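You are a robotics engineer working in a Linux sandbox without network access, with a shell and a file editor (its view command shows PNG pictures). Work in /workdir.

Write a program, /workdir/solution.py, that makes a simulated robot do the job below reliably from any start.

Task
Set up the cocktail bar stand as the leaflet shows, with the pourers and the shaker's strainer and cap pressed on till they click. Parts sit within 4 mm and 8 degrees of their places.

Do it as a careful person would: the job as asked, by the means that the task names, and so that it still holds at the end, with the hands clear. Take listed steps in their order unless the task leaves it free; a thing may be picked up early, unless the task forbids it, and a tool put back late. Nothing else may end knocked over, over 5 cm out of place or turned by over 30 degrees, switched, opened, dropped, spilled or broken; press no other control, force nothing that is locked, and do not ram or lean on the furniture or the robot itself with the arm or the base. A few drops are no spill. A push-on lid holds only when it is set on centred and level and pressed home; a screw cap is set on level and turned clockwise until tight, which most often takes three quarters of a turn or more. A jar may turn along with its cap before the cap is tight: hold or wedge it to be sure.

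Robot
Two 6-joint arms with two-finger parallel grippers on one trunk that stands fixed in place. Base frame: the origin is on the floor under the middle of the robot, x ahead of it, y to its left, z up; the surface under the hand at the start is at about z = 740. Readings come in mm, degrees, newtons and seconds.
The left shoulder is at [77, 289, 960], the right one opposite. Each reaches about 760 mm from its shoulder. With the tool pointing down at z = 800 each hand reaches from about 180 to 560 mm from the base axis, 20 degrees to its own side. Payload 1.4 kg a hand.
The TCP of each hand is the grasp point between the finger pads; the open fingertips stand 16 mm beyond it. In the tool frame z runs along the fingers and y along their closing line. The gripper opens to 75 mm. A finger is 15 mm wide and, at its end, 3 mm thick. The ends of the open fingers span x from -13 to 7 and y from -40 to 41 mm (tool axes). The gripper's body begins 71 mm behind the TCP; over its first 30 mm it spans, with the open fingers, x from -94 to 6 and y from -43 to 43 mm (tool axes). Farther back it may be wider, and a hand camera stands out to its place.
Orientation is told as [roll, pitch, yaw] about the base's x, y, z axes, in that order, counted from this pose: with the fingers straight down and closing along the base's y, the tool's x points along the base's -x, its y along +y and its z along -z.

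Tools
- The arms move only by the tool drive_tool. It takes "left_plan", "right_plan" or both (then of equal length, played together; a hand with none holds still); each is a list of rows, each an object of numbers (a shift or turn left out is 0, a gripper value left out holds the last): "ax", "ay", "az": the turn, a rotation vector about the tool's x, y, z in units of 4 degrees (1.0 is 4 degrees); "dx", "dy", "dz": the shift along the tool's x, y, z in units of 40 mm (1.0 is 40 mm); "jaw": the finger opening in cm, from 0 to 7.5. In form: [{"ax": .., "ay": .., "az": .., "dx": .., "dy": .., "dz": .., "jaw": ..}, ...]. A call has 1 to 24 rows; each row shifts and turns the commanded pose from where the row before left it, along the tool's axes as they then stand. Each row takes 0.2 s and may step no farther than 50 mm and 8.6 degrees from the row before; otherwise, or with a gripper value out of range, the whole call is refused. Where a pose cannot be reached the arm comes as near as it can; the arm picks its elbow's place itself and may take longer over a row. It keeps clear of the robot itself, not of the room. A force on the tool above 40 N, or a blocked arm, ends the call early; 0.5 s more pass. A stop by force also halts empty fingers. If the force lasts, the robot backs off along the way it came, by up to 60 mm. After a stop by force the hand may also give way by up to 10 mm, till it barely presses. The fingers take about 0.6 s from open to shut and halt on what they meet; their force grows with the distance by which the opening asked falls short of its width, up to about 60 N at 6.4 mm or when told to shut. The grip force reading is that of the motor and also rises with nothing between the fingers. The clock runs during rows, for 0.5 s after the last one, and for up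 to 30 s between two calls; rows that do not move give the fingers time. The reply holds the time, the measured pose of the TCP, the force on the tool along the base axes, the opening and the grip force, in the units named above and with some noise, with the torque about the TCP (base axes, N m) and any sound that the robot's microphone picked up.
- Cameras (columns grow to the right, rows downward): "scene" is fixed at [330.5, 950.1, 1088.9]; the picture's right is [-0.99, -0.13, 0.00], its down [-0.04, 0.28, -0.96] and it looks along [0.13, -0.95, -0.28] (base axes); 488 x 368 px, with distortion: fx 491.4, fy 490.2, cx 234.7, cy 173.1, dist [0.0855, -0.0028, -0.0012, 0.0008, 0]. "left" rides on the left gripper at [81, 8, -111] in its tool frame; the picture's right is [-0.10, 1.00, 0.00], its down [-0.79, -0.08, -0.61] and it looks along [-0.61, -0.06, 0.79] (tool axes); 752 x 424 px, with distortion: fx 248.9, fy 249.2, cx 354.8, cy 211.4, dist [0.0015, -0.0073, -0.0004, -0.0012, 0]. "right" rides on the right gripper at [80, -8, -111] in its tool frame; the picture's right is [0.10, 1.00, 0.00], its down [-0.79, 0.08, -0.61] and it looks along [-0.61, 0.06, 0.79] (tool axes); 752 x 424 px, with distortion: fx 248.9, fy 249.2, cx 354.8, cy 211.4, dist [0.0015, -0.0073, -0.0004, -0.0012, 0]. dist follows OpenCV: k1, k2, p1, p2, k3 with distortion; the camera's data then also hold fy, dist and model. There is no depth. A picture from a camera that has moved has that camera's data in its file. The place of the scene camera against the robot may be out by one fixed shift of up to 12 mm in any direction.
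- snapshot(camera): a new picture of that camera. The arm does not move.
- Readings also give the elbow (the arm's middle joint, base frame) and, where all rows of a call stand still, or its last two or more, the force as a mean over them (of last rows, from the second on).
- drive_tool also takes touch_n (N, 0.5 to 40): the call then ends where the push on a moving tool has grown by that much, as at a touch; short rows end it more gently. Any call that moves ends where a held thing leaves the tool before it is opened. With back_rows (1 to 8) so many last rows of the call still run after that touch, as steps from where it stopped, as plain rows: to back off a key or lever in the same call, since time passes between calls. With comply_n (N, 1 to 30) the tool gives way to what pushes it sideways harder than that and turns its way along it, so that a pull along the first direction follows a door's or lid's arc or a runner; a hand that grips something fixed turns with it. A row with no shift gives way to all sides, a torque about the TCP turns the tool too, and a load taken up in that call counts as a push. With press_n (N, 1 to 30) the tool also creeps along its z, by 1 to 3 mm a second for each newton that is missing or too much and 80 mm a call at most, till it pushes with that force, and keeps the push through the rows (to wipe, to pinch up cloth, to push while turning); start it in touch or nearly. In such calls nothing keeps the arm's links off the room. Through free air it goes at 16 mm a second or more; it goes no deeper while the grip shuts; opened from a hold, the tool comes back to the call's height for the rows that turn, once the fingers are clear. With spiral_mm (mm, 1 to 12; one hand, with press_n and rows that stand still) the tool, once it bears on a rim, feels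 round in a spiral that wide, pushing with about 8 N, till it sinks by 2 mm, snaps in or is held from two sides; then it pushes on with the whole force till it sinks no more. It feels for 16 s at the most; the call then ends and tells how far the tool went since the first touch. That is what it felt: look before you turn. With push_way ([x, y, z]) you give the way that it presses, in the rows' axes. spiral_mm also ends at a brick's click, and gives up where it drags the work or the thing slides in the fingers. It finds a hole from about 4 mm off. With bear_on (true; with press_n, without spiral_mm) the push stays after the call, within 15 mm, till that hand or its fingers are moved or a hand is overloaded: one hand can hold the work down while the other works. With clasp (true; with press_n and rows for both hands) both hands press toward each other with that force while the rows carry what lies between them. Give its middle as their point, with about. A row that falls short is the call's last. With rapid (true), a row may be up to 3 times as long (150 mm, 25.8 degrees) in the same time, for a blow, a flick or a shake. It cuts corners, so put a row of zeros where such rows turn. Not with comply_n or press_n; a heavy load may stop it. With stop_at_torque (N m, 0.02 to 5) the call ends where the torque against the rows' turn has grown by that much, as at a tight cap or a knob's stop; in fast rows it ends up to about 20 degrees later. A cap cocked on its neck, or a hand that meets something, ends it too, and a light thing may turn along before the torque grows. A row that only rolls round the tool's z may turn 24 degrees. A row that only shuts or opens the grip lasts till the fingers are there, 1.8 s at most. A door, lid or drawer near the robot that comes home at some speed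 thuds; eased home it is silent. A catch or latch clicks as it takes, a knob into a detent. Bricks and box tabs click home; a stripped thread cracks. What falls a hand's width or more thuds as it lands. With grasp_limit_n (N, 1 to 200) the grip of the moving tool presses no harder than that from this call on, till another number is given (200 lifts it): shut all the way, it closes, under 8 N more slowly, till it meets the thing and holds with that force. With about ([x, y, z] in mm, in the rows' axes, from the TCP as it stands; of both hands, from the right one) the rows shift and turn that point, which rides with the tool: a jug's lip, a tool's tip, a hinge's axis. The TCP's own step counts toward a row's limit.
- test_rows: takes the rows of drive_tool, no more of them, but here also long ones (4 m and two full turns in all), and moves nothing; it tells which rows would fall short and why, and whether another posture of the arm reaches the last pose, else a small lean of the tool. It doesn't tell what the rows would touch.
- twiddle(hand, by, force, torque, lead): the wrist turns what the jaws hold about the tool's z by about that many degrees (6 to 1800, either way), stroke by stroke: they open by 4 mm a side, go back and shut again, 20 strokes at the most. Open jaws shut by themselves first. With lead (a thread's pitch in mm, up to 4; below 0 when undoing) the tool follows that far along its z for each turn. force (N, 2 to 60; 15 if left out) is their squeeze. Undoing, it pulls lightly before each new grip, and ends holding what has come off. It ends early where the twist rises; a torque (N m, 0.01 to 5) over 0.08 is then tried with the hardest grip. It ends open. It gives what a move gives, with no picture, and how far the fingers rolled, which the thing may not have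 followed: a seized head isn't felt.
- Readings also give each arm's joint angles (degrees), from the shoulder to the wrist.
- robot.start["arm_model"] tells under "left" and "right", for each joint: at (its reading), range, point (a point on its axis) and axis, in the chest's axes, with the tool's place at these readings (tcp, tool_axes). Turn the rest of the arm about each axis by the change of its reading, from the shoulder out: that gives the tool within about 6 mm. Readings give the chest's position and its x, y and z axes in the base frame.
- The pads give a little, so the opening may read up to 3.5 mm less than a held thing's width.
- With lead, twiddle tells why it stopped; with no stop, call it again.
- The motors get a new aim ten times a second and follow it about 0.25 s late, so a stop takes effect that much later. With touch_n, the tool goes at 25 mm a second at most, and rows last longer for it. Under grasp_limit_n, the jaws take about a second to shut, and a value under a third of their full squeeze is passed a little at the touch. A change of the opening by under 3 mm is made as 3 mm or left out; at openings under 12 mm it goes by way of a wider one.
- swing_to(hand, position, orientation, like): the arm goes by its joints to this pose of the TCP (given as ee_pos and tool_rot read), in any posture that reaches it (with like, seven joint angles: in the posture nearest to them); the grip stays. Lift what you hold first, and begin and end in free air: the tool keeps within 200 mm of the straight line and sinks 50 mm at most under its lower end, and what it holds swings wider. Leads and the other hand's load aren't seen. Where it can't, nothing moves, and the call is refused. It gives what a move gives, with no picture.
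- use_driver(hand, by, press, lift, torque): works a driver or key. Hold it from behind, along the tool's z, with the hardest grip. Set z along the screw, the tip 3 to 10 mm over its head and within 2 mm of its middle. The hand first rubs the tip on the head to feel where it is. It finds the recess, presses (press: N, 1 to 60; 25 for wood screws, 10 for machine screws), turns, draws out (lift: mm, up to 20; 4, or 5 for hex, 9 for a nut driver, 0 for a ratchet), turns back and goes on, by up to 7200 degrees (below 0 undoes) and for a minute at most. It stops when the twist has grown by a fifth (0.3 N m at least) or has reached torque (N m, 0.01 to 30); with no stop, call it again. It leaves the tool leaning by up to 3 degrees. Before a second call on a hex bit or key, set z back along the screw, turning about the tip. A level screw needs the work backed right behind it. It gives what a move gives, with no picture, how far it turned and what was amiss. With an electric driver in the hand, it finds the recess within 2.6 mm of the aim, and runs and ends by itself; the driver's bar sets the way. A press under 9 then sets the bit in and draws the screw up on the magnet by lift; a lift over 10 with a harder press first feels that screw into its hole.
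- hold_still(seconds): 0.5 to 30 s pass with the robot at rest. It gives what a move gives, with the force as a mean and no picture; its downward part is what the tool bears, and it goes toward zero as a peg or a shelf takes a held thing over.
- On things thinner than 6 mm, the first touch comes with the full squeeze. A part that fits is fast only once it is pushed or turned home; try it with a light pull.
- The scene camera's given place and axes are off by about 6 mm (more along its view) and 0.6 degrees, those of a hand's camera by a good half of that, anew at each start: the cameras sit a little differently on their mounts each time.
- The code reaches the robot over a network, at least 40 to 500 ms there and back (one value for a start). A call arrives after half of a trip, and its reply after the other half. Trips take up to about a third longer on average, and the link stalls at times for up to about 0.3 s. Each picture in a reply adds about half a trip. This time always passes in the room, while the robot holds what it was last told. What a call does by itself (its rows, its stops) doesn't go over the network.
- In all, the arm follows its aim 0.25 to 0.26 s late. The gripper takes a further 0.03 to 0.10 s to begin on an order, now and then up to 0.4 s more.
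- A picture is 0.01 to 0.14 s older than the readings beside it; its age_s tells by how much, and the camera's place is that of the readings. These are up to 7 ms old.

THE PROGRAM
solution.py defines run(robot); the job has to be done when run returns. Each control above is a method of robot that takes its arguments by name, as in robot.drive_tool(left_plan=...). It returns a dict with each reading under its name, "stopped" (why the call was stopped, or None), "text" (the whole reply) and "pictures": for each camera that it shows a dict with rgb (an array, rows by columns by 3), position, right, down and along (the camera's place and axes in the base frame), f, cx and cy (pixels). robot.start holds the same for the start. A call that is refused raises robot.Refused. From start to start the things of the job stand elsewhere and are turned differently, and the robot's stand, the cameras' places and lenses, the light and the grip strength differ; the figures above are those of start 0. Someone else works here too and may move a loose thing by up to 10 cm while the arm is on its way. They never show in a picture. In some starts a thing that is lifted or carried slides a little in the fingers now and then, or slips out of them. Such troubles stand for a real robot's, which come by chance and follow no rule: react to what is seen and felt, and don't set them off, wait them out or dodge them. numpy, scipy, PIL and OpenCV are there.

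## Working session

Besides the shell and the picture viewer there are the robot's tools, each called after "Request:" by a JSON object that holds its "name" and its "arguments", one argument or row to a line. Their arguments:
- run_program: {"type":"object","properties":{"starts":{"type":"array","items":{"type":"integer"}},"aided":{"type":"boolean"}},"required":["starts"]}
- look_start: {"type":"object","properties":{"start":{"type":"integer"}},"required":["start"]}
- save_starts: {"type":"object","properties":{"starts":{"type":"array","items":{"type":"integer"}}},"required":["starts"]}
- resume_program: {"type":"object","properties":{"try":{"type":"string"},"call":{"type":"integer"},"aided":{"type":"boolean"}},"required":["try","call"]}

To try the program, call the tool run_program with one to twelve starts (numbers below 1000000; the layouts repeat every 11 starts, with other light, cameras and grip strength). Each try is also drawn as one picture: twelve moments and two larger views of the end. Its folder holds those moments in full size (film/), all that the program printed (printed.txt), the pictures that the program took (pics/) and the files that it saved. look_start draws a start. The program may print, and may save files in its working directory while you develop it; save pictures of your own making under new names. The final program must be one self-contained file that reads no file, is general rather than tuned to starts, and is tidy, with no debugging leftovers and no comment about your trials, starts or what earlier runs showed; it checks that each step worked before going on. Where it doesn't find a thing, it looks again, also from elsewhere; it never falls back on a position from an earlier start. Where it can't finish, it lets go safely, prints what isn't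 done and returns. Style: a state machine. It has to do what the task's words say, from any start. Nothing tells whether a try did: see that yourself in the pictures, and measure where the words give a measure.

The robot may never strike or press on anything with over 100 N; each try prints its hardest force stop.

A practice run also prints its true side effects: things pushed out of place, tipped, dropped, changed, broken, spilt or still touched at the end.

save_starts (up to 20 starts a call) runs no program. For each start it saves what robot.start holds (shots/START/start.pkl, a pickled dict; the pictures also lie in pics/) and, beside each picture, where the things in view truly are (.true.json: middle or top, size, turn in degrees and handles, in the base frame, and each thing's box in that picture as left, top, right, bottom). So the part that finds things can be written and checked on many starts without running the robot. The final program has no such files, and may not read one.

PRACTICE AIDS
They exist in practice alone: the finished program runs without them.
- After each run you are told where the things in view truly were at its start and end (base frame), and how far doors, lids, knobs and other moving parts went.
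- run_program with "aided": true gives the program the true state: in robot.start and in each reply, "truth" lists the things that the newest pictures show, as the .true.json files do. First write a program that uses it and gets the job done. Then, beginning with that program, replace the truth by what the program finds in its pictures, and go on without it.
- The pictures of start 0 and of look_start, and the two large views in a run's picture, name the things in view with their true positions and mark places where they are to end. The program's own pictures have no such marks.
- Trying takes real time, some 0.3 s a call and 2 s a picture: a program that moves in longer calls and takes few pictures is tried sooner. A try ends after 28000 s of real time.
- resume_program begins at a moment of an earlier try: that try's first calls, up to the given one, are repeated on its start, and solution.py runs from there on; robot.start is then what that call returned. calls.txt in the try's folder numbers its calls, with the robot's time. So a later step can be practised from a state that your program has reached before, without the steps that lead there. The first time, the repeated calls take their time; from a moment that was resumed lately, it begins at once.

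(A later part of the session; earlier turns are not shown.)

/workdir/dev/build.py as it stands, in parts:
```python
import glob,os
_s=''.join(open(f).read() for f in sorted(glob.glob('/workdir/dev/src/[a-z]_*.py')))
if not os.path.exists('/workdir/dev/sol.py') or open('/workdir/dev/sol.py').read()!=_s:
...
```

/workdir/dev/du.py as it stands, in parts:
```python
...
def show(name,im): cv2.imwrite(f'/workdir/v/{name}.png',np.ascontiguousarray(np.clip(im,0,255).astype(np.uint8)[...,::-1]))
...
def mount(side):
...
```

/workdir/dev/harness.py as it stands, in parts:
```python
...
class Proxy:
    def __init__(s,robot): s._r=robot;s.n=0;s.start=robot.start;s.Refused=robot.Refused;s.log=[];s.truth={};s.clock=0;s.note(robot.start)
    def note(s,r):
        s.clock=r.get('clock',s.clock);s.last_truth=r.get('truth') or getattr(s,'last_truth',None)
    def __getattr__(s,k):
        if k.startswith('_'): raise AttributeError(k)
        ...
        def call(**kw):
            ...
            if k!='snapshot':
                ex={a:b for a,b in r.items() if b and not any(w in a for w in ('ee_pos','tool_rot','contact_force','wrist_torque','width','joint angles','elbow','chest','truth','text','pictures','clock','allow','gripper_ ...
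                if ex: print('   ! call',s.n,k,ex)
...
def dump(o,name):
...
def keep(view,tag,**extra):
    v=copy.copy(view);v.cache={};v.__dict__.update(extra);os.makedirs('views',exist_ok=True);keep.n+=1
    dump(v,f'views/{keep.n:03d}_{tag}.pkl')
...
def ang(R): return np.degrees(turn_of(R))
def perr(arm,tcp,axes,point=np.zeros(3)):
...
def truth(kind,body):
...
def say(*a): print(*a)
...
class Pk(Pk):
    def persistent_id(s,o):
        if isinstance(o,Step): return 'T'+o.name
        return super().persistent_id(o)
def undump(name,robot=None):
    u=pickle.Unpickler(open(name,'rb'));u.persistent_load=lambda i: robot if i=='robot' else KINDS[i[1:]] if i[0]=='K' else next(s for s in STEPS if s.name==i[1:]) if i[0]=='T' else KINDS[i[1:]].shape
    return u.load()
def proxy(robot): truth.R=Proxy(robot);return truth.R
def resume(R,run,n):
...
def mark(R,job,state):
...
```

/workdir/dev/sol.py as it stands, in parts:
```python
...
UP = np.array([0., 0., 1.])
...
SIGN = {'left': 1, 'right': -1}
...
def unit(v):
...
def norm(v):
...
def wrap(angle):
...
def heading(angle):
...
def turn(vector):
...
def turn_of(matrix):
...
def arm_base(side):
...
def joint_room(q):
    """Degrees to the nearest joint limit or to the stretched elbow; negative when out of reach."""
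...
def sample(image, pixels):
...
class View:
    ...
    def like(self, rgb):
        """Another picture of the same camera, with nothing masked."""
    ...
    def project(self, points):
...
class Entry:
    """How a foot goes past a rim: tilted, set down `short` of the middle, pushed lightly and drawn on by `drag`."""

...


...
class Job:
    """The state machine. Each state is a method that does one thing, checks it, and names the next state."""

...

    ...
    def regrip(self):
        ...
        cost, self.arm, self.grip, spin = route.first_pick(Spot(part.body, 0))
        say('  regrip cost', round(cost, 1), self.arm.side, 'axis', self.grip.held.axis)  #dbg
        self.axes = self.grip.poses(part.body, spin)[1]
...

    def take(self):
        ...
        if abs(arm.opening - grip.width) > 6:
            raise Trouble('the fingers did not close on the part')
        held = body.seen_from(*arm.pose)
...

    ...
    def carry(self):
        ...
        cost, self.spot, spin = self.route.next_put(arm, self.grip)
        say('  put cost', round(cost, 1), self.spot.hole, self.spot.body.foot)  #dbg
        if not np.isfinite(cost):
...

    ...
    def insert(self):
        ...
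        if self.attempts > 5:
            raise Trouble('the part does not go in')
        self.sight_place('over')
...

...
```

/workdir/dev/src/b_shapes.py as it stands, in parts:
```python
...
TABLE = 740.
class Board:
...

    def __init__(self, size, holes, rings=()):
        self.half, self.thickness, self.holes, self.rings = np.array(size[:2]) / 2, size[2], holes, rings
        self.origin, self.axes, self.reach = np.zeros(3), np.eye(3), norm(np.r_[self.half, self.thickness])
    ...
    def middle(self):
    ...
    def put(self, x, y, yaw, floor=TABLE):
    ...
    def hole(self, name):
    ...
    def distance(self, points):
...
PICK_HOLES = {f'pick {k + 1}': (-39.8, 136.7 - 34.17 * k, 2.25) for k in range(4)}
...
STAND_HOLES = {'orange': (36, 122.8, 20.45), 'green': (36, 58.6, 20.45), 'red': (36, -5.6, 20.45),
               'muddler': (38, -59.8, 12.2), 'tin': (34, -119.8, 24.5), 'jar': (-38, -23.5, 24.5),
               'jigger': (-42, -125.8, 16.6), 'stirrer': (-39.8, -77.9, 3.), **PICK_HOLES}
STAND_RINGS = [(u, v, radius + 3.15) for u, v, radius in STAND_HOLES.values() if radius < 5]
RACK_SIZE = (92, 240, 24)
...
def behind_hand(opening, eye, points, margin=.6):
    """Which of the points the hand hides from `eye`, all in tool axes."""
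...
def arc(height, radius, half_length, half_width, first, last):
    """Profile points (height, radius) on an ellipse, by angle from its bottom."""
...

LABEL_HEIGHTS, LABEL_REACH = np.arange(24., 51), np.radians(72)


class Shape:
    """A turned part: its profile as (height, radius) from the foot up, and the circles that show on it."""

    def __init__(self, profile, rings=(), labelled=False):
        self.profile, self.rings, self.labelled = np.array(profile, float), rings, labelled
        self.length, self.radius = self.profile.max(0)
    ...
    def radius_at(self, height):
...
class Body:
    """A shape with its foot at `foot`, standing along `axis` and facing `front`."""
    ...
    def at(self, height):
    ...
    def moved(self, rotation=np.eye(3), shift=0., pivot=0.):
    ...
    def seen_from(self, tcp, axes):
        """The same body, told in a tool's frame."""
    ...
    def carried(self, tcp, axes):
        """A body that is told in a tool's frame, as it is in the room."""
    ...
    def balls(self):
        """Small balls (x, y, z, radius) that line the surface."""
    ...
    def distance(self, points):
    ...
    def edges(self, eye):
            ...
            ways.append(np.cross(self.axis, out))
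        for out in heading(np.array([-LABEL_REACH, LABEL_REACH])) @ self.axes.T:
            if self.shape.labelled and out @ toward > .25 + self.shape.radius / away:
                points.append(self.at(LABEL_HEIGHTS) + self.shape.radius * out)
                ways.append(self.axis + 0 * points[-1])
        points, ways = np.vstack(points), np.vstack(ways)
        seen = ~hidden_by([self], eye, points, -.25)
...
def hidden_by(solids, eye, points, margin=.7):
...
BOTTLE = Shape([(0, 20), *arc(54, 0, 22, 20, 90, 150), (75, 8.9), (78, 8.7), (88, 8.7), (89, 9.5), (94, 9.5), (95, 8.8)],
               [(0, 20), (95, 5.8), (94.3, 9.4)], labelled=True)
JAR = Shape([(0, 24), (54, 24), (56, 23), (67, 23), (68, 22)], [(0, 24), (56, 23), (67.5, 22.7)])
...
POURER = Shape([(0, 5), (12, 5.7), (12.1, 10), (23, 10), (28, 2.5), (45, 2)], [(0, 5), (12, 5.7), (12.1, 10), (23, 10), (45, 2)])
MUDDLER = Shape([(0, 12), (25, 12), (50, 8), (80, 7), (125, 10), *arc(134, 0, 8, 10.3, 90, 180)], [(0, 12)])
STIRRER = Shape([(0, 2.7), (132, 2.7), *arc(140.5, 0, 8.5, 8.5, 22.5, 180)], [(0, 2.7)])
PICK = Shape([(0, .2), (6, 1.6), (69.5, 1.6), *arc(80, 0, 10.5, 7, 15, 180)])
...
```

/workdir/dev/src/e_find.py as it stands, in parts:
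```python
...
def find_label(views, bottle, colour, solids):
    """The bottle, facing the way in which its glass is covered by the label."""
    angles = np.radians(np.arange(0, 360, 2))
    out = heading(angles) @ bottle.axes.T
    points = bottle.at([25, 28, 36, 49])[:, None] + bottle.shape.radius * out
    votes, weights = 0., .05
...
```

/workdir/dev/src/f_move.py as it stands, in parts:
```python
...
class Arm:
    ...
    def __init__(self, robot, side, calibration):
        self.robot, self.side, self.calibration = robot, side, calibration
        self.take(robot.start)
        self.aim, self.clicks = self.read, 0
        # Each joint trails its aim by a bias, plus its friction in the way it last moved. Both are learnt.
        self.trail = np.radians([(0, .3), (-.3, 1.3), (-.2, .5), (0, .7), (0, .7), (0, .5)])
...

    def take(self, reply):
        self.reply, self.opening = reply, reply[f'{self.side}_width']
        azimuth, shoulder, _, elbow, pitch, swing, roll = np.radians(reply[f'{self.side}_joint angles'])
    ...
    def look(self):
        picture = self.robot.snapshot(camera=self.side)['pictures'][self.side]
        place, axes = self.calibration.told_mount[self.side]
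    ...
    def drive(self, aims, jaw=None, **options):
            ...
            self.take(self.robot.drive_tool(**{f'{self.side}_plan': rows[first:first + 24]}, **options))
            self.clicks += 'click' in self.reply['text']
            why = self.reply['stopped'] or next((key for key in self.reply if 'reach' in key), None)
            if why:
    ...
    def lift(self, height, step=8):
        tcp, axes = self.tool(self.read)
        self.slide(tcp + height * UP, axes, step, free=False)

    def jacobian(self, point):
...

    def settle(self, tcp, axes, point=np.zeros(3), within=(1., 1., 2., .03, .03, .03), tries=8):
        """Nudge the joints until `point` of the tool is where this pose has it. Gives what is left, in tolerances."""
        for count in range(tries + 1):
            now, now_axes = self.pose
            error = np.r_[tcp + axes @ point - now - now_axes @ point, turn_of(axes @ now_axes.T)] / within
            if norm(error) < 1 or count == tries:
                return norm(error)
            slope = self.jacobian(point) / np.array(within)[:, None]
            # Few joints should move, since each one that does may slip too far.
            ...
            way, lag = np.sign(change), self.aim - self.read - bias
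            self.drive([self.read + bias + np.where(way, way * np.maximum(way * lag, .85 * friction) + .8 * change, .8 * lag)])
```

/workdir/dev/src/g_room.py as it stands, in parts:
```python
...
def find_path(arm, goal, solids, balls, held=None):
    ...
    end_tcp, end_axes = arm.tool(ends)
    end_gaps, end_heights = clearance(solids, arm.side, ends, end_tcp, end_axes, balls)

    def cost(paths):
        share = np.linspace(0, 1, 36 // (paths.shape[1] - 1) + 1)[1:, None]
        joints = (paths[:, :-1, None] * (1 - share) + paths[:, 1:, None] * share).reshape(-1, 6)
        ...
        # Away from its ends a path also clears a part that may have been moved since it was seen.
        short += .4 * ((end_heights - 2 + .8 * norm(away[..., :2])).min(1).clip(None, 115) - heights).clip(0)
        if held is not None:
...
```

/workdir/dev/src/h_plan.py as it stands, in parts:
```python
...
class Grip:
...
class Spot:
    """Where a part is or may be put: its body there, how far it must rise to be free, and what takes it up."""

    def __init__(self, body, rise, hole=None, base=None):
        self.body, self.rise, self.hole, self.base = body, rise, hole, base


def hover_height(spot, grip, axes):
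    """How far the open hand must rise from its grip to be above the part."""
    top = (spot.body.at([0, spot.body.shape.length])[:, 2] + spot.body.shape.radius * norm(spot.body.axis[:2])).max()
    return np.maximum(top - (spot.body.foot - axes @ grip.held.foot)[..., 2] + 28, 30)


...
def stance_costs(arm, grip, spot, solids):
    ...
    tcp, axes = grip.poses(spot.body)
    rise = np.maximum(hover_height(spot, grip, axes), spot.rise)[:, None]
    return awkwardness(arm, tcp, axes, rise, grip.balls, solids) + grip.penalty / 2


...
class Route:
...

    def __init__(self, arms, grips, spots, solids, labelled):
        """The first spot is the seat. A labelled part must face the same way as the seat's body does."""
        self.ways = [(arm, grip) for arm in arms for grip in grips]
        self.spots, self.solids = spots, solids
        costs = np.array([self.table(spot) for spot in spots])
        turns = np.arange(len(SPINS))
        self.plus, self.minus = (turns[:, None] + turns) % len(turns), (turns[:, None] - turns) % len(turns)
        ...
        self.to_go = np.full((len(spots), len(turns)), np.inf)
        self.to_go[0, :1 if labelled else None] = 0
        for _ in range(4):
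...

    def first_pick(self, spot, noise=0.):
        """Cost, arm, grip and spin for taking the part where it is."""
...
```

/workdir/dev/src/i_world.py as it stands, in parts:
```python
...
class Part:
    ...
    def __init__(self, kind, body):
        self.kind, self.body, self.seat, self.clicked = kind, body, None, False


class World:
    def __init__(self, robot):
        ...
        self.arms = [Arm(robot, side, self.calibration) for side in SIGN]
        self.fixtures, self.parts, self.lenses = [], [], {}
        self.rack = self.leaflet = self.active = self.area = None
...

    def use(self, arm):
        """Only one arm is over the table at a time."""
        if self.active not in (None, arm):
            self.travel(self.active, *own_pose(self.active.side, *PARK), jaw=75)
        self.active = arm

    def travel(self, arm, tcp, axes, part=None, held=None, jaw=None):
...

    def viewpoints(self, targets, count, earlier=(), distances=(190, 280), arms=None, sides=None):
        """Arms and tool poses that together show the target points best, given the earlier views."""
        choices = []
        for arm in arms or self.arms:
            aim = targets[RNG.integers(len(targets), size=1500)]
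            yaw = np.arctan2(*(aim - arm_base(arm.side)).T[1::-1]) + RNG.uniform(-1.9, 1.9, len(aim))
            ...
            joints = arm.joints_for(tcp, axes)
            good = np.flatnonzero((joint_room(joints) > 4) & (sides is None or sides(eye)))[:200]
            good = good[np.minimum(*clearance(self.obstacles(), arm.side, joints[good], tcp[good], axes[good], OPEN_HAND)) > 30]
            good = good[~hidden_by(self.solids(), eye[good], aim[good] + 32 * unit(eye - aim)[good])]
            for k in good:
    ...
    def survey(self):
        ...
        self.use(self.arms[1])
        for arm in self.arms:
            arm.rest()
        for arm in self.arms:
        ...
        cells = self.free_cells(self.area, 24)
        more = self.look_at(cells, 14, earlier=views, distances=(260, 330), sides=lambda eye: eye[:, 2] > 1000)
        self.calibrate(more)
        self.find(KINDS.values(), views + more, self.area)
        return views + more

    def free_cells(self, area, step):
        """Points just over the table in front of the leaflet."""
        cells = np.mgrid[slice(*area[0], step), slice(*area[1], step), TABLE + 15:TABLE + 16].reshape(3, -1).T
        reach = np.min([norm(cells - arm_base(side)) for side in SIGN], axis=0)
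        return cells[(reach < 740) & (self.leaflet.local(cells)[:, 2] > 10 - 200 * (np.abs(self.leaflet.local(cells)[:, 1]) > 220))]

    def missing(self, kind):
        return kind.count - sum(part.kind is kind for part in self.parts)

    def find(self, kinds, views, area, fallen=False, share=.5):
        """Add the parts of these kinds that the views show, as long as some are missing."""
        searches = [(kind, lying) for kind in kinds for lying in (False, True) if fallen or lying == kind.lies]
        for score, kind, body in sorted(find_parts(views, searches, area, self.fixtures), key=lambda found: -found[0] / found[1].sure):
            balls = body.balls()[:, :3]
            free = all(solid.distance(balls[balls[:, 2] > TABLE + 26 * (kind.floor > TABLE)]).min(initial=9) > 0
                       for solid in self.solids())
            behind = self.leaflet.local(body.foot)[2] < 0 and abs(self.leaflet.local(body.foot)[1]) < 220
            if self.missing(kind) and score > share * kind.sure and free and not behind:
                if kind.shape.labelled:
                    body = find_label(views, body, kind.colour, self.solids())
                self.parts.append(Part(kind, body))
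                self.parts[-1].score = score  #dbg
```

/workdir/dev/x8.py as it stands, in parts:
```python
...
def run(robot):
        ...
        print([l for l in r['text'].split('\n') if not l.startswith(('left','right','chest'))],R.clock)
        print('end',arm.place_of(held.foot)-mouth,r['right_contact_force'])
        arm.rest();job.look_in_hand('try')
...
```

```bash
cd /workdir/dev; cp -r src src_bak1; python3 - <<'E'
import re
def sub(f,a,b,n=1):
    s=open('src/'+f).read(); assert s.count(a)>=1,(f,a); open('src/'+f,'w').write(s.replace(a,b) if n==0 else s.replace(a,b,n))
# shapes
sub('b_shapes.py',"STAND_RINGS = [(u, v, radius + 3.15) for u, v, radius in STAND_HOLES.values() if radius < 5]",
"COLLAR_WIDTH, COLLAR_HEIGHT = 3.15, 2.\nSTAND_RINGS = [(u, v, radius + COLLAR_WIDTH) for u, v, radius in STAND_HOLES.values() if radius < 5]")
sub('b_shapes.py',"""LABEL_HEIGHTS, LABEL_REACH = np.arange(24., 51), np.radians(72)


""","")
sub('b_shapes.py',"""        for out in heading(np.array([-LABEL_REACH, LABEL_REACH])) @ self.axes.T:
            if self.shape.labelled and out @ toward > .25 + self.shape.radius / away:
                points.append(self.at(LABEL_HEIGHTS) + self.shape.radius * out)
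                ways.append(self.axis + 0 * points[-1])
""","")
sub('b_shapes.py',"rings=(), labelled=False):\n        self.profile, self.rings, self.labelled = np.array(profile, float), rings, labelled","rings=()):\n        self.profile, self.rings = np.array(profile, float), rings")
sub('b_shapes.py',"(94.3, 9.4)], labelled=True)","(94.3, 9.4)])\nLABEL_HEIGHTS, LABEL_REACH = (25, 28, 36, 49), np.radians(72)")
sub('b_shapes.py',"MUDDLER = Shape([(0, 12), (25, 12), (50, 8), (80, 7), (125, 10), *arc(134, 0, 8, 10.3, 90, 180)], [(0, 12)])",
"MUDDLER = Shape([(0, 12), (25, 12), (50, 8), (80, 7.2), (100, 8.6), (125, 11), (132, 11), (138, 9.5), (142, 6.5)],\n                [(0, 12), (142, 6.5)])")
sub('b_shapes.py',"STIRRER = Shape([(0, 2.7), (132, 2.7), *arc(140.5, 0, 8.5, 8.5, 22.5, 180)], [(0, 2.7)])","STIRRER = Shape([(0, 1), (2, 2.5), (133, 2.5), *arc(141, 0, 8, 8, 22.5, 180)])")
sub('e_find.py',"bottle.at([25, 28, 36, 49])","bottle.at(LABEL_HEIGHTS)")
sub('e_find.py',"np.radians(np.arange(0, 360, 2))\n    out","np.radians(np.arange(360))\n    out")
sub('i_world.py',"if kind.shape.labelled:","if kind.shape is BOTTLE:")
# paths stay as high as their ends
sub('g_room.py',"end_axes, balls)\n\n    def cost","end_axes, balls)\n    cruise = np.clip(end_heights.min() - 5, 115, 165)\n\n    def cost")
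sub('g_room.py',".clip(None, 115)",".clip(None, cruise)")
# arm
sub('f_move.py',"""        self.take(robot.start)
        self.aim, self.clicks = self.read, 0
""","""        self.clicks = 0
        self.take(robot.start)
        self.aim = self.read
""")
sub('f_move.py',"""    def take(self, reply):
        self.reply, self.opening = reply,""","""    def listen(self, reply):
        self.clicks += any(sound in str(reply.get('heard')) for sound in ('snap', 'click'))
        return reply

    def take(self, reply):
        self.reply, self.opening = self.listen(reply),""")
sub('f_move.py',"self.robot.snapshot(camera=self.side)['pictures']","self.listen(self.robot.snapshot(camera=self.side))['pictures']")
sub('f_move.py',"            self.clicks += 'click' in self.reply['text']\n","")
sub('f_move.py',"""        tcp, axes = self.tool(self.read)
        self.slide(tcp + height * UP, axes, step, free=False)
""","""        \"\"\"Go straight up, as far as the arm reaches.\"\"\"
        tcp, axes = self.tool(self.read)
        path = self.line(tcp + max(height, 1) * UP, axes, step)
        path = path[np.minimum.accumulate(joint_room(path)) > -1]
        if len(path):
            self.trace(path, free=False)

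    def dip(self, point, depth):
        \"\"\"Lower a point of the tool by the shoulder alone, so that no other joint slips.\"\"\"
        bias, friction = self.trail[1]
        start = max(self.aim[1], self.read[1] + bias + .6 * friction)
        aims = np.tile(self.aim, (7, 1))
        aims[:, 1] = np.linspace(start, self.read[1] + bias + friction - depth / self.jacobian(point)[2, 1], len(aims))
        self.drive(aims)
""")
sub('f_move.py','''.03, .03, .03), tries=8):
        """Nudge the joints until `point` of the tool is where this pose has it. Gives what is left, in tolerances."""
''','''.03, .03, .03), tries=8, fall=-UP):
        """Nudge the joints until `point` of the tool is where this pose has it. Gives what is left, in tolerances.

        Sideways errors count as they will be once the point has gone on along `fall` to its proper height.
        """
        weights = np.eye(6)
        weights[:2, 2] = -fall[:2] / fall[2]
        weights /= np.array(within)[:, None]
''')
sub('f_move.py',"error = np.r_[tcp + axes @ point - now - now_axes @ point, turn_of(axes @ now_axes.T)] / within","error = weights @ np.r_[tcp + axes @ point - now - now_axes @ point, turn_of(axes @ now_axes.T)]")
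sub('f_move.py',"slope = self.jacobian(point) / np.array(within)[:, None]","slope = weights @ self.jacobian(point)")
sub('f_move.py',"""            self.drive([self.read + bias + np.where(way, way * np.maximum(way * lag, .85 * friction) + .8 * change, .8 * lag)])""",
"""            push = np.maximum(way * lag, .85 * friction) + np.maximum(.8 * np.abs(change), .6 * self.SLIP)
            self.drive([self.read + bias + np.where(way, way * push, .8 * lag)])""")
# spots and visibility
sub('h_plan.py','''    """Where a part is or may be put: its body there, how far it must rise to be free, and what takes it up."""

    def __init__(self, body, rise, hole=None, base=None):
        self.body, self.rise, self.hole, self.base = body, rise, hole, base
''','''    """Where a part is or may be put. In a socket it sinks by `depth`; `rim` is the socket's body, if it has one."""

    def __init__(self, body, depth=0, rim=None):
        self.body, self.depth, self.rim = body, depth, rim
        self.rise = depth + 14
''')
sub('h_plan.py','''    return awkwardness(arm, tcp, axes, rise, grip.balls, solids) + grip.penalty / 2
''','''    costs = awkwardness(arm, tcp, axes, rise, grip.balls, solids) + grip.penalty / 2
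    good = np.isfinite(costs)
    if spot.depth and good.any():
        # A socket should be in the camera's sight, and is best seen from the front.
        mouth = spot.body.at(spot.depth + 3) + (spot.body.shape.profile[0, 1] + 3) * heading(np.arange(4) * np.pi / 2)
        eyes = tcp[good] + spot.rise * UP + axes[good] @ arm.calibration.mount[arm.side][0]
        hidden = hidden_by(solids, np.repeat(eyes, len(mouth), axis=0), np.tile(mouth, (len(eyes), 1)))
        costs[good] += 8 * hidden.reshape(len(eyes), -1).mean(1) + 2 - 2 * unit((eyes - spot.body.foot)[:, :2]) @ spot.body.front[:2]
    return costs
''')
sub('h_plan.py','''spots, solids, labelled):
        """The first spot is the seat. A labelled part must face the same way as the seat's body does."""''','''spots, solids):
        """The first spot is the seat. A bottle must face the same way as the seat's body does."""''')
sub('h_plan.py',":1 if labelled else None]",":1 if spots[0].body.shape is BOTTLE else None]")
sub('h_plan.py',"""        self.spots, self.solids = spots, solids
        costs = np.array([self.table(spot) for spot in spots])
""","""        self.spots, self.solids = spots, solids
        costs = np.array([self.table(spot) for spot in spots])
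""")
sub('h_plan.py',"def first_pick(self, spot, noise=0.):","def first_pick(self, spot, noise):")
# world
sub('i_world.py',"self.fixtures, self.parts, self.lenses = [], [], {}","self.fixtures, self.parts, self.lost, self.lenses = [], [], [], {}")
sub('i_world.py',"distances=(190, 280), arms=None, sides=None):\n","distances=(190, 280), height=30, sides=None):\n")
sub('i_world.py',"for arm in arms or self.arms:\n            aim","for arm in self.arms:\n            aim")
sub('i_world.py',"""            good = np.flatnonzero((joint_room(joints) > 4) & (sides is None or sides(eye)))[:200]
            good = good[np.minimum(*clearance(self.obstacles(), arm.side, joints[good], tcp[good], axes[good], OPEN_HAND)) > 30]
""","""            good = np.flatnonzero((joint_room(joints) > 4) & (tcp[:, 2] > TABLE + height) & (sides is None or sides(eye)))[:250]
            gaps, heights = clearance(self.obstacles(), arm.side, joints[good], tcp[good], axes[good], OPEN_HAND)
            good = good[(gaps > 30) & (heights > height)]
""")
sub('i_world.py',"distances=(260, 330), sides=lambda eye: eye[:, 2] > 1000)","distances=(280, 350), height=165)")
sub('i_world.py',"""        self.find(KINDS.values(), views + more, self.area)
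        return views + more
""","""        self.find(KINDS.values(), views + more, self.area)
        self.lost = [(kind, None) for kind in KINDS.values() if self.missing(kind)]

    def lose(self, part):
        \"\"\"The part is not where it was thought to be.\"\"\"
        self.parts.remove(part)
        self.lost.append((part.kind, part.body.middle))

    def search(self, kind, near):
        \"\"\"Look for a missing part, upright or fallen: near where it last was, and then all over the table.\"\"\"
        areas, views, missing = [(self.area, 14)], [], self.missing(kind)
        if near is not None:
            areas.insert(0, ([(middle - 135, middle + 135) for middle in near[:2]], 5))
        for area, count in areas:
            cells = self.free_cells(area, 24)
            if len(cells) and self.missing(kind) >= max(missing, 1):
                height = 165 if kind.floor > TABLE else 110
                views += self.look_at(cells, count, earlier=views, distances=(height + 90, height + 170), height=height)
                for view in views[-count:]: keep(view, 'search_' + kind.name, area=area)  #dbg
                self.find([kind], views, area, fallen=True)
""")
sub('i_world.py',"""    def use(self, arm):""","""    def clicks(self):
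        return sum(arm.clicks for arm in self.arms)

    def use(self, arm):""")
sub('i_world.py',"""            self.travel(self.active, *own_pose(self.active.side, *PARK), jaw=75)
        self.active = arm
""","""            self.park()
        self.active = arm

    def park(self):
        self.travel(self.active, *own_pose(self.active.side, *PARK), jaw=75)
""")
sub('i_world.py',"                self.parts[-1].score = score  #dbg\n","                say('  found', kind.name, body.middle, body.axis, round(score / kind.sure, 2), truth(kind, body))  #dbg\n")
sub('i_world.py',"""        self.kind, self.body, self.seat, self.clicked = kind, body, None, False
""","""        self.kind, self.body, self.seat, self.clicked = kind, body, None, False
""")
E
cat > src/j_handle.py <<'E'


# ---------------------------------------------------------------- close looks

PADS = np.array([-3., 0., 7.])


def refit_resting(world, part, view, loose=1.):
    """Where a resting part is in a close view, and how well its outline was found there."""
    body, solids = part.body, world.solids(part)
    turns = [.02, .02, .15] if body.axis[2] < .7 else [.03, .03, .001] if body.shape.profile[0, 1] < 6 else [.004, .004, .001]
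    spread = spread_along(np.eye(3), turns, [4 * loose, 4 * loose, .7])
    pivot = body.at(np.max(part.kind.heights))
    body, _, found = fit_body(view, body, spread, pivot, lambda points: hidden_by(solids, view.eye, points), (4, 3, 2, 1.2))
    return body, found


def from_hand(arm, view):
    """The same picture, posed in the tool's frame."""
    view = view.like(view.rgb)
    view.eye, view.axes = arm.calibration.mount[arm.side]
    return view


def refit_held(world, part, held, view):
    """Where a part sits in the hand, in the tool's frame. It may have slid since the last look."""
    arm, solids = world.active, world.solids(part)
    own = from_hand(arm, view)
    tcp, axes = arm.calibration.tool(arm.side, view.joints)

    def hidden(points):
        return behind_hand(view.opening, own.eye, points) | hidden_by(solids, view.eye, tcp + points @ axes.T)

    near, _, found = fit_body(own, held, spread_along(np.eye(3), [.01, .03, .02], [1.5, .5, 1.5]), PADS, hidden)
    far, _, far_found = fit_body(own, held, spread_along(np.eye(3), [.02, .1, .03], [4, .7, 4]), PADS, hidden, (5, 4, 3, 2, 1.2))
    say('    in hand', round(found, 2), round(far_found, 2), far.foot - near.foot)  #dbg
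    return (far, far_found) if far_found > 1.15 * found else (near, found)


def refit_tip(arm, held, view):
    """A held pin, swung about its head to where its rod ends. The rod must show bright against the dark stand."""
    own = from_hand(arm, view)
    length = (PADS - held.foot) @ held.axis
    head, width = held.at(length), held.shape.radius_at(20) + 1.4
    side = unit(np.cross(held.axis, own.eye - head))
    heights, offsets = np.mgrid[-34:46:.5, -12:12:.2]

    def place(height, offset):
        return held.at(height) + (offset * (1 - height / length))[..., None] * side

    def light(shift):
        strip = sample(own.contrast(), own.project(place(heights, offsets) + shift * side))[..., 0]
        return cv2.blur(np.log(strip + .05), (5, 3))

    ridge = (light(0) - np.maximum(light(-width), light(width))).clip(-.05, .25)
    total = np.cumsum(ridge, axis=0)
    ends = np.arange(16, len(total) - 44)
    score = (total[ends + 44] - total[ends]) / 44 + (total[ends + 16] - 2 * total[ends] + total[ends - 16]) / 16
    row, column = np.unravel_index(score.argmax(), score.shape)
    ray = unit(place(heights[ends[row], 0], offsets[0, column]) - own.eye)
    nearest = (head - own.eye) @ ray
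    tip = own.eye + ray * (nearest + np.sqrt(max(length ** 2 + nearest ** 2 - norm(head - own.eye) ** 2, 0)))
    return held.moved(turn(np.cross(held.axis, unit(head - tip))), 0, head), score.max()


def sight_label(world, part):
    """The bottle, facing as close views of its label's edges show."""
    body = part.body
    outs = heading(np.array([-LABEL_REACH, LABEL_REACH])) @ body.axes.T

    def sides(eyes):
        toward = unit(eyes - body.middle)
        return (toward @ outs.T).max(1) > .8 * np.sqrt(1 - (toward @ body.axis) ** 2).clip(.55)

    views = world.look_at(body.at(LABEL_HEIGHTS[2]) + body.shape.radius * outs, 2, distances=(170, 260), height=70, sides=sides)
    for view in views:
        seen, found = refit_resting(world, part, view)
        view.eye = view.eye + body.middle - seen.middle
        keep(view, 'label_' + part.kind.name, body=body)  #dbg
        say('    label view', seen.middle - body.middle, round(found, 2), ang(find_label([view], body, part.kind.colour, world.solids(part)).axes @ body.axes.T))  #dbg
    return find_label(views, body, part.kind.colour, world.solids(part)) if views else body


def stand_shift(world, part, held, view, point):
    """How far from its known place this view shows a point that rides on the stand."""
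    twist, _, found = world.fit_stand(view, part, held)
    say('    stand', twist[3:] + np.cross(twist[:3], point - world.stand.origin), round(found, 2))  #dbg
    return (twist[3:] + np.cross(twist[:3], point - world.stand.origin)) * (found > .15)


def find_place(world, part, spot, held, view):
    """The body that the held part will be in its socket, where this view shows that."""
    shift = stand_shift(world, part, held, view, spot.body.foot)
    if spot.rim:
        rim = spot.rim.moved(shift=shift)
        others = [held.carried(*world.calibration.tool(view.side, view.joints))]
        others += [solid for solid in world.solids(part) if solid is not spot.rim]
        top = rim.at(rim.shape.length)
        seen, _, found = fit_body(view, rim, spread_along(np.eye(3), [.005] * 3, [1.2, 1.2, .2]), top,
                                  lambda points: hidden_by(others, view.eye, points), (2, 1.2))
        say('    rim', seen.at(rim.shape.length) - top, round(found, 2))  #dbg
        keep(view, 'rim_' + part.kind.name, body=seen)  #dbg
        shift = shift + (seen.at(rim.shape.length) - top) * (found > .2)
    return spot.body.moved(shift=shift)
E
cat > src/k_job.py <<'E'


# ---------------------------------------------------------------- the job

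def side_grips(shape, height, leans, best=15, **options):
    return [side_grip(shape, height, lean, min(((lean - best) / 22) ** 2, 4), **options) for lean in leans]


LOW_PAD = (-1., 0., 10.)
LEANS = (-20, -10, 0, 10, 20, 30, 40, 47)
GRIP_HEIGHTS = {BOTTLE: 42, JAR: 42, TIN: 84, JIGGER: 46, STRAINER: 40, CAP: 14, MUDDLER: 129, STIRRER: 141, PICK: 80}
GRIPS = {BOTTLE: side_grips(BOTTLE, 42, LEANS),
         JAR: side_grips(JAR, 42, LEANS),
         TIN: side_grips(TIN, 84, (*LEANS, 53)),
         JIGGER: side_grips(JIGGER, 46, LEANS),
         STRAINER: side_grips(STRAINER, 40, LEANS, pad=LOW_PAD),
         CAP: side_grips(CAP, 14, LEANS, pad=LOW_PAD),
         MUDDLER: side_grips(MUDDLER, 129, LEANS),
         STIRRER: side_grips(STIRRER, 141, LEANS[2:]),
         PICK: side_grips(PICK, 80, LEANS[2:], spare=7),
         POURER: side_grips(POURER, 17.5, (62, 70, 78), best=66, pad=(-3., 0., 10.), spare=8)
         + side_grips(POURER, 17.5, (90, 105, 120, 135), best=100, pad=LOW_PAD, spare=8)
         + side_grips(POURER, 17.5, (-90, -75, -60, -45), best=-80, pad=LOW_PAD, spare=8)
         + [end_grip(POURER, sign, 8) for sign in (1, -1)]}
FALLEN_GRIPS = {shape: side_grips(shape, height, (54, 61, 68, 90, 115, -90, -65), best=54, pad=LOW_PAD)
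                for shape, height in GRIP_HEIGHTS.items()}
# For a part that stays in its seat, to press it home or to turn it.
SEATED_GRIPS = {POURER: side_grips(POURER, 19, LEANS[2:-1], pad=LOW_PAD), STRAINER: GRIPS[STRAINER][2:-1],
                CAP: GRIPS[CAP][2:-1], BOTTLE: GRIPS[BOTTLE]}


def nearest_pose(grip, body, axes, step=1e-6):
    """Of the poses that hold `body` by this grip, in spins of `step`, the one that is turned least from `axes`."""
    spin = body.axes.T @ axes @ grip.held.axes
    return grip.poses(body, turn(round(np.arctan2(spin[1, 0] - spin[0, 1], spin[0, 0] + spin[1, 1]) / step) * step * UP))


class Entry:
    """How a foot goes past a rim: tilted, set down `short` of the middle, pushed lightly and drawn on by `drag`."""

    def __init__(self, tilt, short, drag, push):
        self.tilt, self.short, self.drag, self.push = np.radians(tilt), short, drag, push

    def path(self, held, axes, mouth, way):
        """Tool poses and pushes that lower the foot's leading edge, draw it against the wall and right the part."""
        high = 3 + held.shape.profile[0, 1] * np.sin(self.tilt)
        rows = np.cumsum([0, 3, 2, 5, 3 + int(self.tilt / .05), 2])
        keys = [(-self.short, high, self.tilt, 0), (-self.short, 0, self.tilt, 0), (-self.short, -1, self.tilt, 1),
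                (self.drag, -2, self.tilt, 1), (self.drag, -4, 0, 1), (0, -6, 0, 1)]
        ahead, height, tilt, push = (np.interp(np.arange(rows[-1] + 1), rows, key)[:, None] for key in np.array(keys).T)
        axes = turn(tilt * np.cross(UP, way)) @ axes
        return mouth + ahead * way + height * UP - axes @ held.foot, axes, self.push * push


WELL, COVER, CORK, PIN = Entry(8, 3, 8, 4), Entry(8, -3, -8, 3), Entry(20, 1.5, 5, 1.5), Entry(0, 0, 0, 1)


class Step:
    """One part to seat: in a hole of the stand, or on the part of an earlier step. `depth` is how far it sinks."""

    def __init__(self, name, kind, entry, depth, base=None):
        self.name, self.kind, self.entry, self.depth, self.base = name, KINDS[kind], entry, depth, base


STEPS = {step.name: step for step in (
    *(Step(colour, colour, WELL, 14) for colour in ('orange', 'green', 'red')),
    *(Step(f'{colour} pourer', 'pourer', CORK, 12, colour) for colour in ('orange', 'green', 'red')),
    Step('tin', 'tin', WELL, 12), Step('strainer', 'strainer', COVER, 9.5, 'tin'), Step('cap', 'cap', COVER, 11.5, 'strainer'),
    Step('jigger', 'jigger', WELL, 10), Step('jar', 'jar', WELL, 12),
    Step('stirrer', 'stirrer', PIN, 22), Step('muddler', 'muddler', WELL, 20),
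    *(Step(hole, 'pick', PIN, 22) for hole in PICK_HOLES))}


def seat_of(world, step):
    if step.base:
        rim = world.seated(step.base).body
    elif step.entry is PIN:
        inner = STAND_HOLES[step.name][2]
        outer = inner + COLLAR_WIDTH
        rim = Body(Shape([(0, outer), (COLLAR_HEIGHT, outer)], [(COLLAR_HEIGHT, outer), (COLLAR_HEIGHT, inner)]),
                   world.stand.hole(step.name))
    else:
        rim = None
    mouth = rim.at(rim.shape.length) if rim else world.stand.hole(step.name)
    return Spot(Body(step.kind.shape, mouth - step.depth * UP, UP, -world.stand.axes[:, 0]), step.depth, rim)


def present_spot(part):
    spot = Spot(part.body)
    if part.body.axis[2] > .7 and part.body.foot[2] > TABLE + 2:
        spot.rise = 34
    return spot


def table_spots(world, part, upright, lying):
    """Places on the bare table, near the arms, where a part can be put down."""
    kind, solids = part.kind, world.solids(part)
    x, y, _ = world.stand.origin
    cells = world.free_cells(((max(x - 250, 240), 480), (y - 480, y + 480)), 20)
    room = np.min([solid.distance(cells) for solid in solids], axis=0) - kind.shape.radius
    reach = np.array([norm((cells - arm_base(side))[:, :2]) for side in SIGN])
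    bodies = []
    for off in (np.abs(reach[0] - 330), np.abs(reach[1] - 330), reach.max(0) - 330):
        worth = np.minimum(room, 90) - .4 * off - 1000 * (room < 30)
        for _ in range(2):
            x, y, _ = cells[worth.argmax()]
            worth -= 100 * (norm(cells[:, :2] - [x, y]) < 90)
            bodies += [Body(kind.shape, [x, y, TABLE])] * upright
            bodies += [kind.lying(x, y, yaw) for yaw in np.radians(np.arange(0, 360, 30))] * lying
    return [Spot(body) for body in bodies if min(solid.distance(body.balls()[:, :3]).min() for solid in solids) > 15]


def routes(world, step, part, staged):
    """The direct way of a part to its seat, or the ways that may put it down in between for a new grip."""
    shape, solids, lying = part.kind.shape, world.obstacles(part), part.body.axis[2] < .7
    grips, spots = GRIPS[shape] + FALLEN_GRIPS.get(shape, []) * lying, [seat_of(world, step)]
    if staged:
        spots += table_spots(world, part, shape.profile[0, 1] > 10, lying)
        if shape is POURER:
            grips += [grip for arm in world.arms for grip in fingertip_grips(arm, part.body, solids)]
        if shape is PICK:
            spots += [seat_of(world, STEPS[hole]) for hole in PICK_HOLES if hole != step.name and not world.seated(hole)]
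    return Route(world.arms, grips, spots, solids)
E
cat > src/l_machine.py <<'E'


# ---------------------------------------------------------------- the state machine

class Job:
    """Each state is a method that does one thing, checks it, and names the next state."""

    PATIENCE = 6
    LABEL_TOLERANCE = np.radians(3.5)
    PECK_OFFSETS = (0, 0, 1.5, -1.5, 0, 3, -3, 1.5, -1.5, 0, 4.5, -4.5)

    def __init__(self, robot):
        self.world = World(robot)
        self.setbacks = dict.fromkeys([None, *STEPS], 0)
        self.step = self.part = self.route = self.arm = self.grip = self.axes = self.spot = self.place = None
        self.after_grasp, self.in_hand, self.attempts, self.clicks, self.twists = None, False, 0, 0, 0

    # ------------------------------------------------------------ deciding what to do

    def survey(self):
        self.world.survey()
        return self.choose

    def is_done(self, step):
        part = self.world.seated(step.name)
        return part is not None and (part.clicked or step.base is None)

    def can_try(self, step):
        return self.setbacks[step.name] < self.PATIENCE and (step.base is None or self.is_done(STEPS[step.base]))

    def choose(self):
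        self.part, self.twists = None, 0
        self.step = next((step for step in STEPS.values() if not self.is_done(step) and self.can_try(step)), None)
        if self.step is None:
            return self.finish
        if self.world.lost:
            return self.search
        self.part = self.world.seated(self.step.name)
        return self.plan_press if self.part else self.plan

    def search(self):
        self.world.search(*self.world.lost.pop())
        return self.choose

    def plan(self):
        world, step = self.world, self.step
        parts = [part for part in world.parts if part.kind is step.kind and not part.seat]
        if not parts:
            world.lost.append((step.kind, None))
            raise Trouble('the part was not found')
        if step.kind.shape is BOTTLE:
            parts[0].body = sight_label(world, parts[0])
        plans = []
        for staged in (False, True):
            for part in parts:
                if not staged or min(plan[0] for plan in plans) > 16:
                    route = routes(world, step, part, staged)
                    plans.append((*route.first_pick(present_spot(part), self.setbacks[step.name]), route, part))
        cost, self.arm, self.grip, spin, self.route, self.part = min(plans, key=lambda plan: plan[0])
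        say(step.name, 'cost', round(cost, 1), self.arm.side, 'axis', self.grip.held.axis, 'at', self.part.body.middle)  #dbg
        return self.start_grasp(cost, spin, self.lift)

    def plan_in_seat(self, goal, after_grasp):
        """Choose a grip on a seated part that also suits it as the body `goal`."""
        self.route = Route(self.world.arms, SEATED_GRIPS[goal.shape], [Spot(goal)], self.world.obstacles(self.part))
        cost, self.arm, self.grip, spin = self.route.first_pick(Spot(self.part.body), self.setbacks[self.step.name])
        say('  regrip cost', round(cost, 1), self.arm.side, 'axis', self.grip.held.axis)  #dbg
        return self.start_grasp(cost, spin, after_grasp)

    def plan_press(self):
        return self.plan_in_seat(self.part.body, self.press)

    def start_grasp(self, cost, spin, after_grasp):
        if not np.isfinite(cost):
            raise Trouble('no arm can take the part')
        self.axes, self.after_grasp = self.grip.poses(self.part.body, spin)[1], after_grasp
        return self.approach

    # ------------------------------------------------------------ picking up

    def approach(self):
        world, part = self.world, self.part
        tcp, axes = nearest_pose(self.grip, part.body, self.axes)
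        world.travel(self.arm, tcp + hover_height(part.body, self.grip, axes) * UP, axes, jaw=self.grip.opening)
        view = self.arm.look()
        body, found = refit_resting(world, part, view)
        say('  refit', body.middle - part.body.middle, ang(body.axes @ part.body.axes.T), round(found, 2), truth(part.kind, body))  #dbg
        keep(view, 'pre_' + part.kind.name, body=body, was=part.body, solids=world.solids(part))  #dbg
        if found < .1:
            raise Trouble('the part is not where it was')
        part.body = body
        return self.grasp

    def grasp(self):
        arm, grip, body = self.arm, self.grip, self.part.body
        tcp, axes = nearest_pose(grip, body, self.axes)
        arm.slide(tcp + (hover_height(body, grip, axes) - 12) * UP, axes, 4)
        arm.slide(tcp + 2 * UP, axes, 6, free=False)
        arm.settle(tcp, axes, PADS, (1.2, 1.2, 1.5, .025, .025, .04), 4)
        say('  at grip', *perr(arm, tcp, axes, PADS))  #dbg
        arm.set_jaw(0)
        say('  closed', arm.opening, round(grip.width, 1))  #dbg
        if not -6 < arm.opening - grip.width < 4:
            raise Trouble('the fingers did not close on the part')
        held = body.seen_from(*arm.pose)
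        off_centre = held.middle[1] if abs(held.axis[1]) > .9 else held.at((PADS - held.foot) @ held.axis)[1]
        self.grip, self.in_hand = grip.holding(held.moved(shift=[0, -off_centre, 0])), True
        return self.after_grasp

    def look_in_hand(self, tag):
        view = self.arm.look()
        if self.step.entry is not PIN:
            held, found = refit_held(self.world, self.part, self.grip.held, view)
            say('  ', tag, held.foot - self.grip.held.foot, ang(held.axes @ self.grip.held.axes.T), round(found, 2), truth(self.part.kind, held.carried(*self.arm.pose)))  #dbg
            keep(view, tag + '_' + self.part.kind.name, held=held, was=self.grip.held, mount=self.arm.calibration.mount[self.arm.side])  #dbg
            self.grip = self.grip.holding(held)
        return view

    def lift(self):
        self.arm.lift(present_spot(self.part).rise + 5, 5)
        self.look_in_hand('held')
        return self.carry

    # ------------------------------------------------------------ putting in

    def go_over(self, cost, spot, spin):
        say('  put cost', round(cost, 1), spot.body.foot, spot.body.axis)  #dbg
        if not np.isfinite(cost):
            raise Trouble('there is no spot for the part in this grip')
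        self.spot, self.attempts, self.clicks = spot, 0, self.world.clicks()
        tcp, self.axes = self.grip.poses(spot.body, spin)
        self.world.travel(self.arm, tcp + spot.rise * UP, self.axes, self.part, self.grip.held)
        return self.set_down if not spot.depth else self.sight_tip if self.step.entry is PIN else self.insert

    def carry(self):
        return self.go_over(*self.route.next_put(self.arm, self.grip))

    def put_away(self):
        spots = table_spots(self.world, self.part, self.part.kind.shape is not POURER, True)
        costs = np.array([stance_costs(self.arm, self.grip, spot, self.world.obstacles(self.part)) for spot in spots])
        spot, spin = np.unravel_index(costs.argmin(), costs.shape)
        return self.go_over(costs[spot, spin], spots[spot], SPINS[spin])

    def sight_place(self, tag):
        view = self.look_in_hand(tag)
        self.place = find_place(self.world, self.part, self.spot, self.grip.held, view)
        self.axes = nearest_pose(self.grip, self.place, self.axes, 2 * np.pi if self.place.shape is BOTTLE else 1e-6)[1]

    def mouth(self):
        return self.place.at(self.spot.depth)

    def sunk(self):
        """How far the foot is below the socket's mouth."""
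        say('    foot', self.arm.place_of(self.grip.held.foot) - self.mouth(), self.arm.reply[self.arm.side + '_contact_force'])  #dbg
        return self.mouth()[2] - self.arm.place_of(self.grip.held.foot)[2]

    def insert(self):
        arm = self.arm
        self.sight_place('over')
        held, way = self.grip.held, unit(self.axes[:, 0] * [1, 1, 0])

        def ease(path):
            joints = arm.joints_for(*path[:2])
            gaps, _ = clearance(self.world.obstacles(self.part), arm.side, joints, *path[:2], self.grip.balls)
            return min(joint_room(joints).min(), 8, np.nan_to_num(gaps.min()))

        tcp, axes, pushes = max((self.step.entry.path(held, self.axes, self.mouth(), sign * way) for sign in (-1, 1)), key=ease)
        arm.slide(tcp[0] + 5 * UP, axes[0], 4, pivot=held.foot)
        arm.slide(tcp[0], axes[0], 2, pivot=held.foot)
        arm.settle(tcp[0], axes[0], held.foot, (1., 1., 2., .03, .03, .05), 6)
        say('  start', *perr(arm, tcp[0], axes[0], held.foot))  #dbg
        arm.trace(arm.joints_for(tcp[1:], axes[1:]), free=False, load=pushes[1:] * arm.loading(-UP, held.foot))
        self.sight_place('try')
        return self.lower if self.sunk() > 3.5 else self.withdraw

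    def sight_tip(self):
        """A pin's tip shows best high over the stand's front edge, where the steel mirrors the light table."""
        world, arm, held = self.world, self.arm, self.grip.held
        ray = self.axes @ unit(held.foot - arm.calibration.mount[arm.side][0])
        tip = self.spot.body.at(self.spot.depth) - 22 * world.stand.axes[:, 0] - 100 * ray
        world.travel(arm, tip - self.axes @ held.foot, self.axes, self.part, held)
        view = arm.look()
        seen, contrast = refit_tip(arm, held, view)
        say('  tip', seen.foot - held.foot, round(contrast, 2), truth(self.part.kind, seen.carried(*arm.pose)), 'mine', seen.carried(*arm.pose).axis * 57.3)  #dbg
        keep(view, 'tip_' + self.part.kind.name, held=seen, was=held, mount=arm.calibration.mount[arm.side])  #dbg
        if contrast > .08:
            self.grip = self.grip.holding(seen)
        tcp, self.axes = nearest_pose(self.grip, self.spot.body, self.axes)
        world.travel(arm, tcp + self.spot.rise * UP, self.axes, self.part, self.grip.held)
        return self.peck

    def peck(self):
        """Aim the tip at the hole along the shoulder's arc, and dip it in."""
        arm, foot = self.arm, self.grip.held.foot
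        offset = self.PECK_OFFSETS[self.attempts % len(self.PECK_OFFSETS)] * unit(self.axes[:, 0] * [1, 1, 0])
        fall = arm.jacobian(foot)[:3, 1]
        for tries in (0, 10, 6, 6):
            self.sight_place('over')
            tcp = self.mouth() + offset + 5 * fall / fall[2] - self.axes @ foot
            if not tries:
                arm.slide(tcp, self.axes, 2, pivot=foot)
                continue
            before = arm.read
            left = arm.settle(tcp, self.axes, foot, (.6, .6, 2.5, .05, .05, .2), tries, fall)
            say('  aim', round(left, 1), *perr(arm, tcp, self.axes, foot))  #dbg
            if left < 1.3 and np.abs(arm.read - before).max() < .01:
                break
        now = arm.place_of(foot) - self.mouth()  #dbg
        say('  landing', (now - fall * now[2] / fall[2]) @ np.column_stack([unit(self.axes[:, 0] * [1, 1, 0]), self.axes[:, 1], UP]), 'roll', np.degrees(arm.read[5]).round())  #dbg
        arm.dip(foot, 7 - self.sunk())
        if self.sunk() > 4:
            return self.lower
        # The tip rests on the collar, which tells how far the pin stands out of the fingers.
        self.grip = self.grip.holding(self.grip.held.moved(shift=.7 * max(self.sunk(), -8) * self.grip.held.axis))
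        return self.withdraw

    def withdraw(self):
        self.attempts += 1
        self.arm.relax()
        self.arm.lift(12 + self.sunk(), 4)
        if self.attempts >= (len(self.PECK_OFFSETS) if self.step.entry is PIN else 5):
            raise Trouble('the part does not go in')
        return self.sight_tip if self.step.entry is PIN else self.insert

    def lower(self):
        arm, held, step = self.arm, self.grip.held, self.step
        tcp = self.place.foot - self.axes @ held.foot
        arm.trace(arm.line(tcp - 3 * UP, self.axes, 2, held.foot), free=False, load=arm.loading(-step.entry.push * UP, held.foot))
        self.sight_place('down')
        if self.sunk() < .5 * self.spot.depth:
            return self.withdraw
        self.part.body = self.spot.body
        if self.spot is self.route.spots[0]:
            self.part.seat = step.name
        return self.press if step.base and self.grip.held.axis[2] < -.7 else self.release

    def press(self):
        arm, foot = self.arm, self.grip.held.foot
        load = arm.loading(-UP, foot)
        for force in range(8, 37, 4):
            if self.world.clicks() == self.clicks:
                arm.drive([arm.read + arm.trail[:, 0] + share * force * load for share in (.92, 1, 1)])
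                say('  press', force, arm.place_of(foot) - self.part.body.foot, arm.reply[arm.side + '_contact_force'], arm.clicks)  #dbg
        self.part.clicked = self.world.clicks() > self.clicks
        if not self.part.clicked:
            raise Trouble('the part did not click')
        return self.release

    def set_down(self):
        arm = self.arm
        self.look_in_hand('over')
        tcp, axes = nearest_pose(self.grip, self.spot.body, self.axes)
        arm.slide(tcp + 4 * UP, axes, 4)
        arm.slide(tcp - 2 * UP, axes, 2, free=False)
        body = self.grip.held.carried(*arm.pose)
        self.part.body = self.spot.body.moved(shift=(body.middle - self.spot.body.middle) * [1, 1, 0])
        if body.shape is BOTTLE:
            self.part.body = Body(BOTTLE, self.part.body.foot, self.part.body.axis, body.front)
        say('  set down', body.foot - self.spot.body.foot, body.axis)  #dbg
        return self.release

    def release(self):
        arm = self.arm
        arm.relax()
        self.in_hand = False
        arm.set_jaw(self.grip.opening)
        arm.lift(hover_height(self.part.body, self.grip, arm.pose[1]), 6)
        return self.inspect

    # ------------------------------------------------------------ checking

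    def inspect(self):
        world, part = self.world, self.part
        view = world.active.look()
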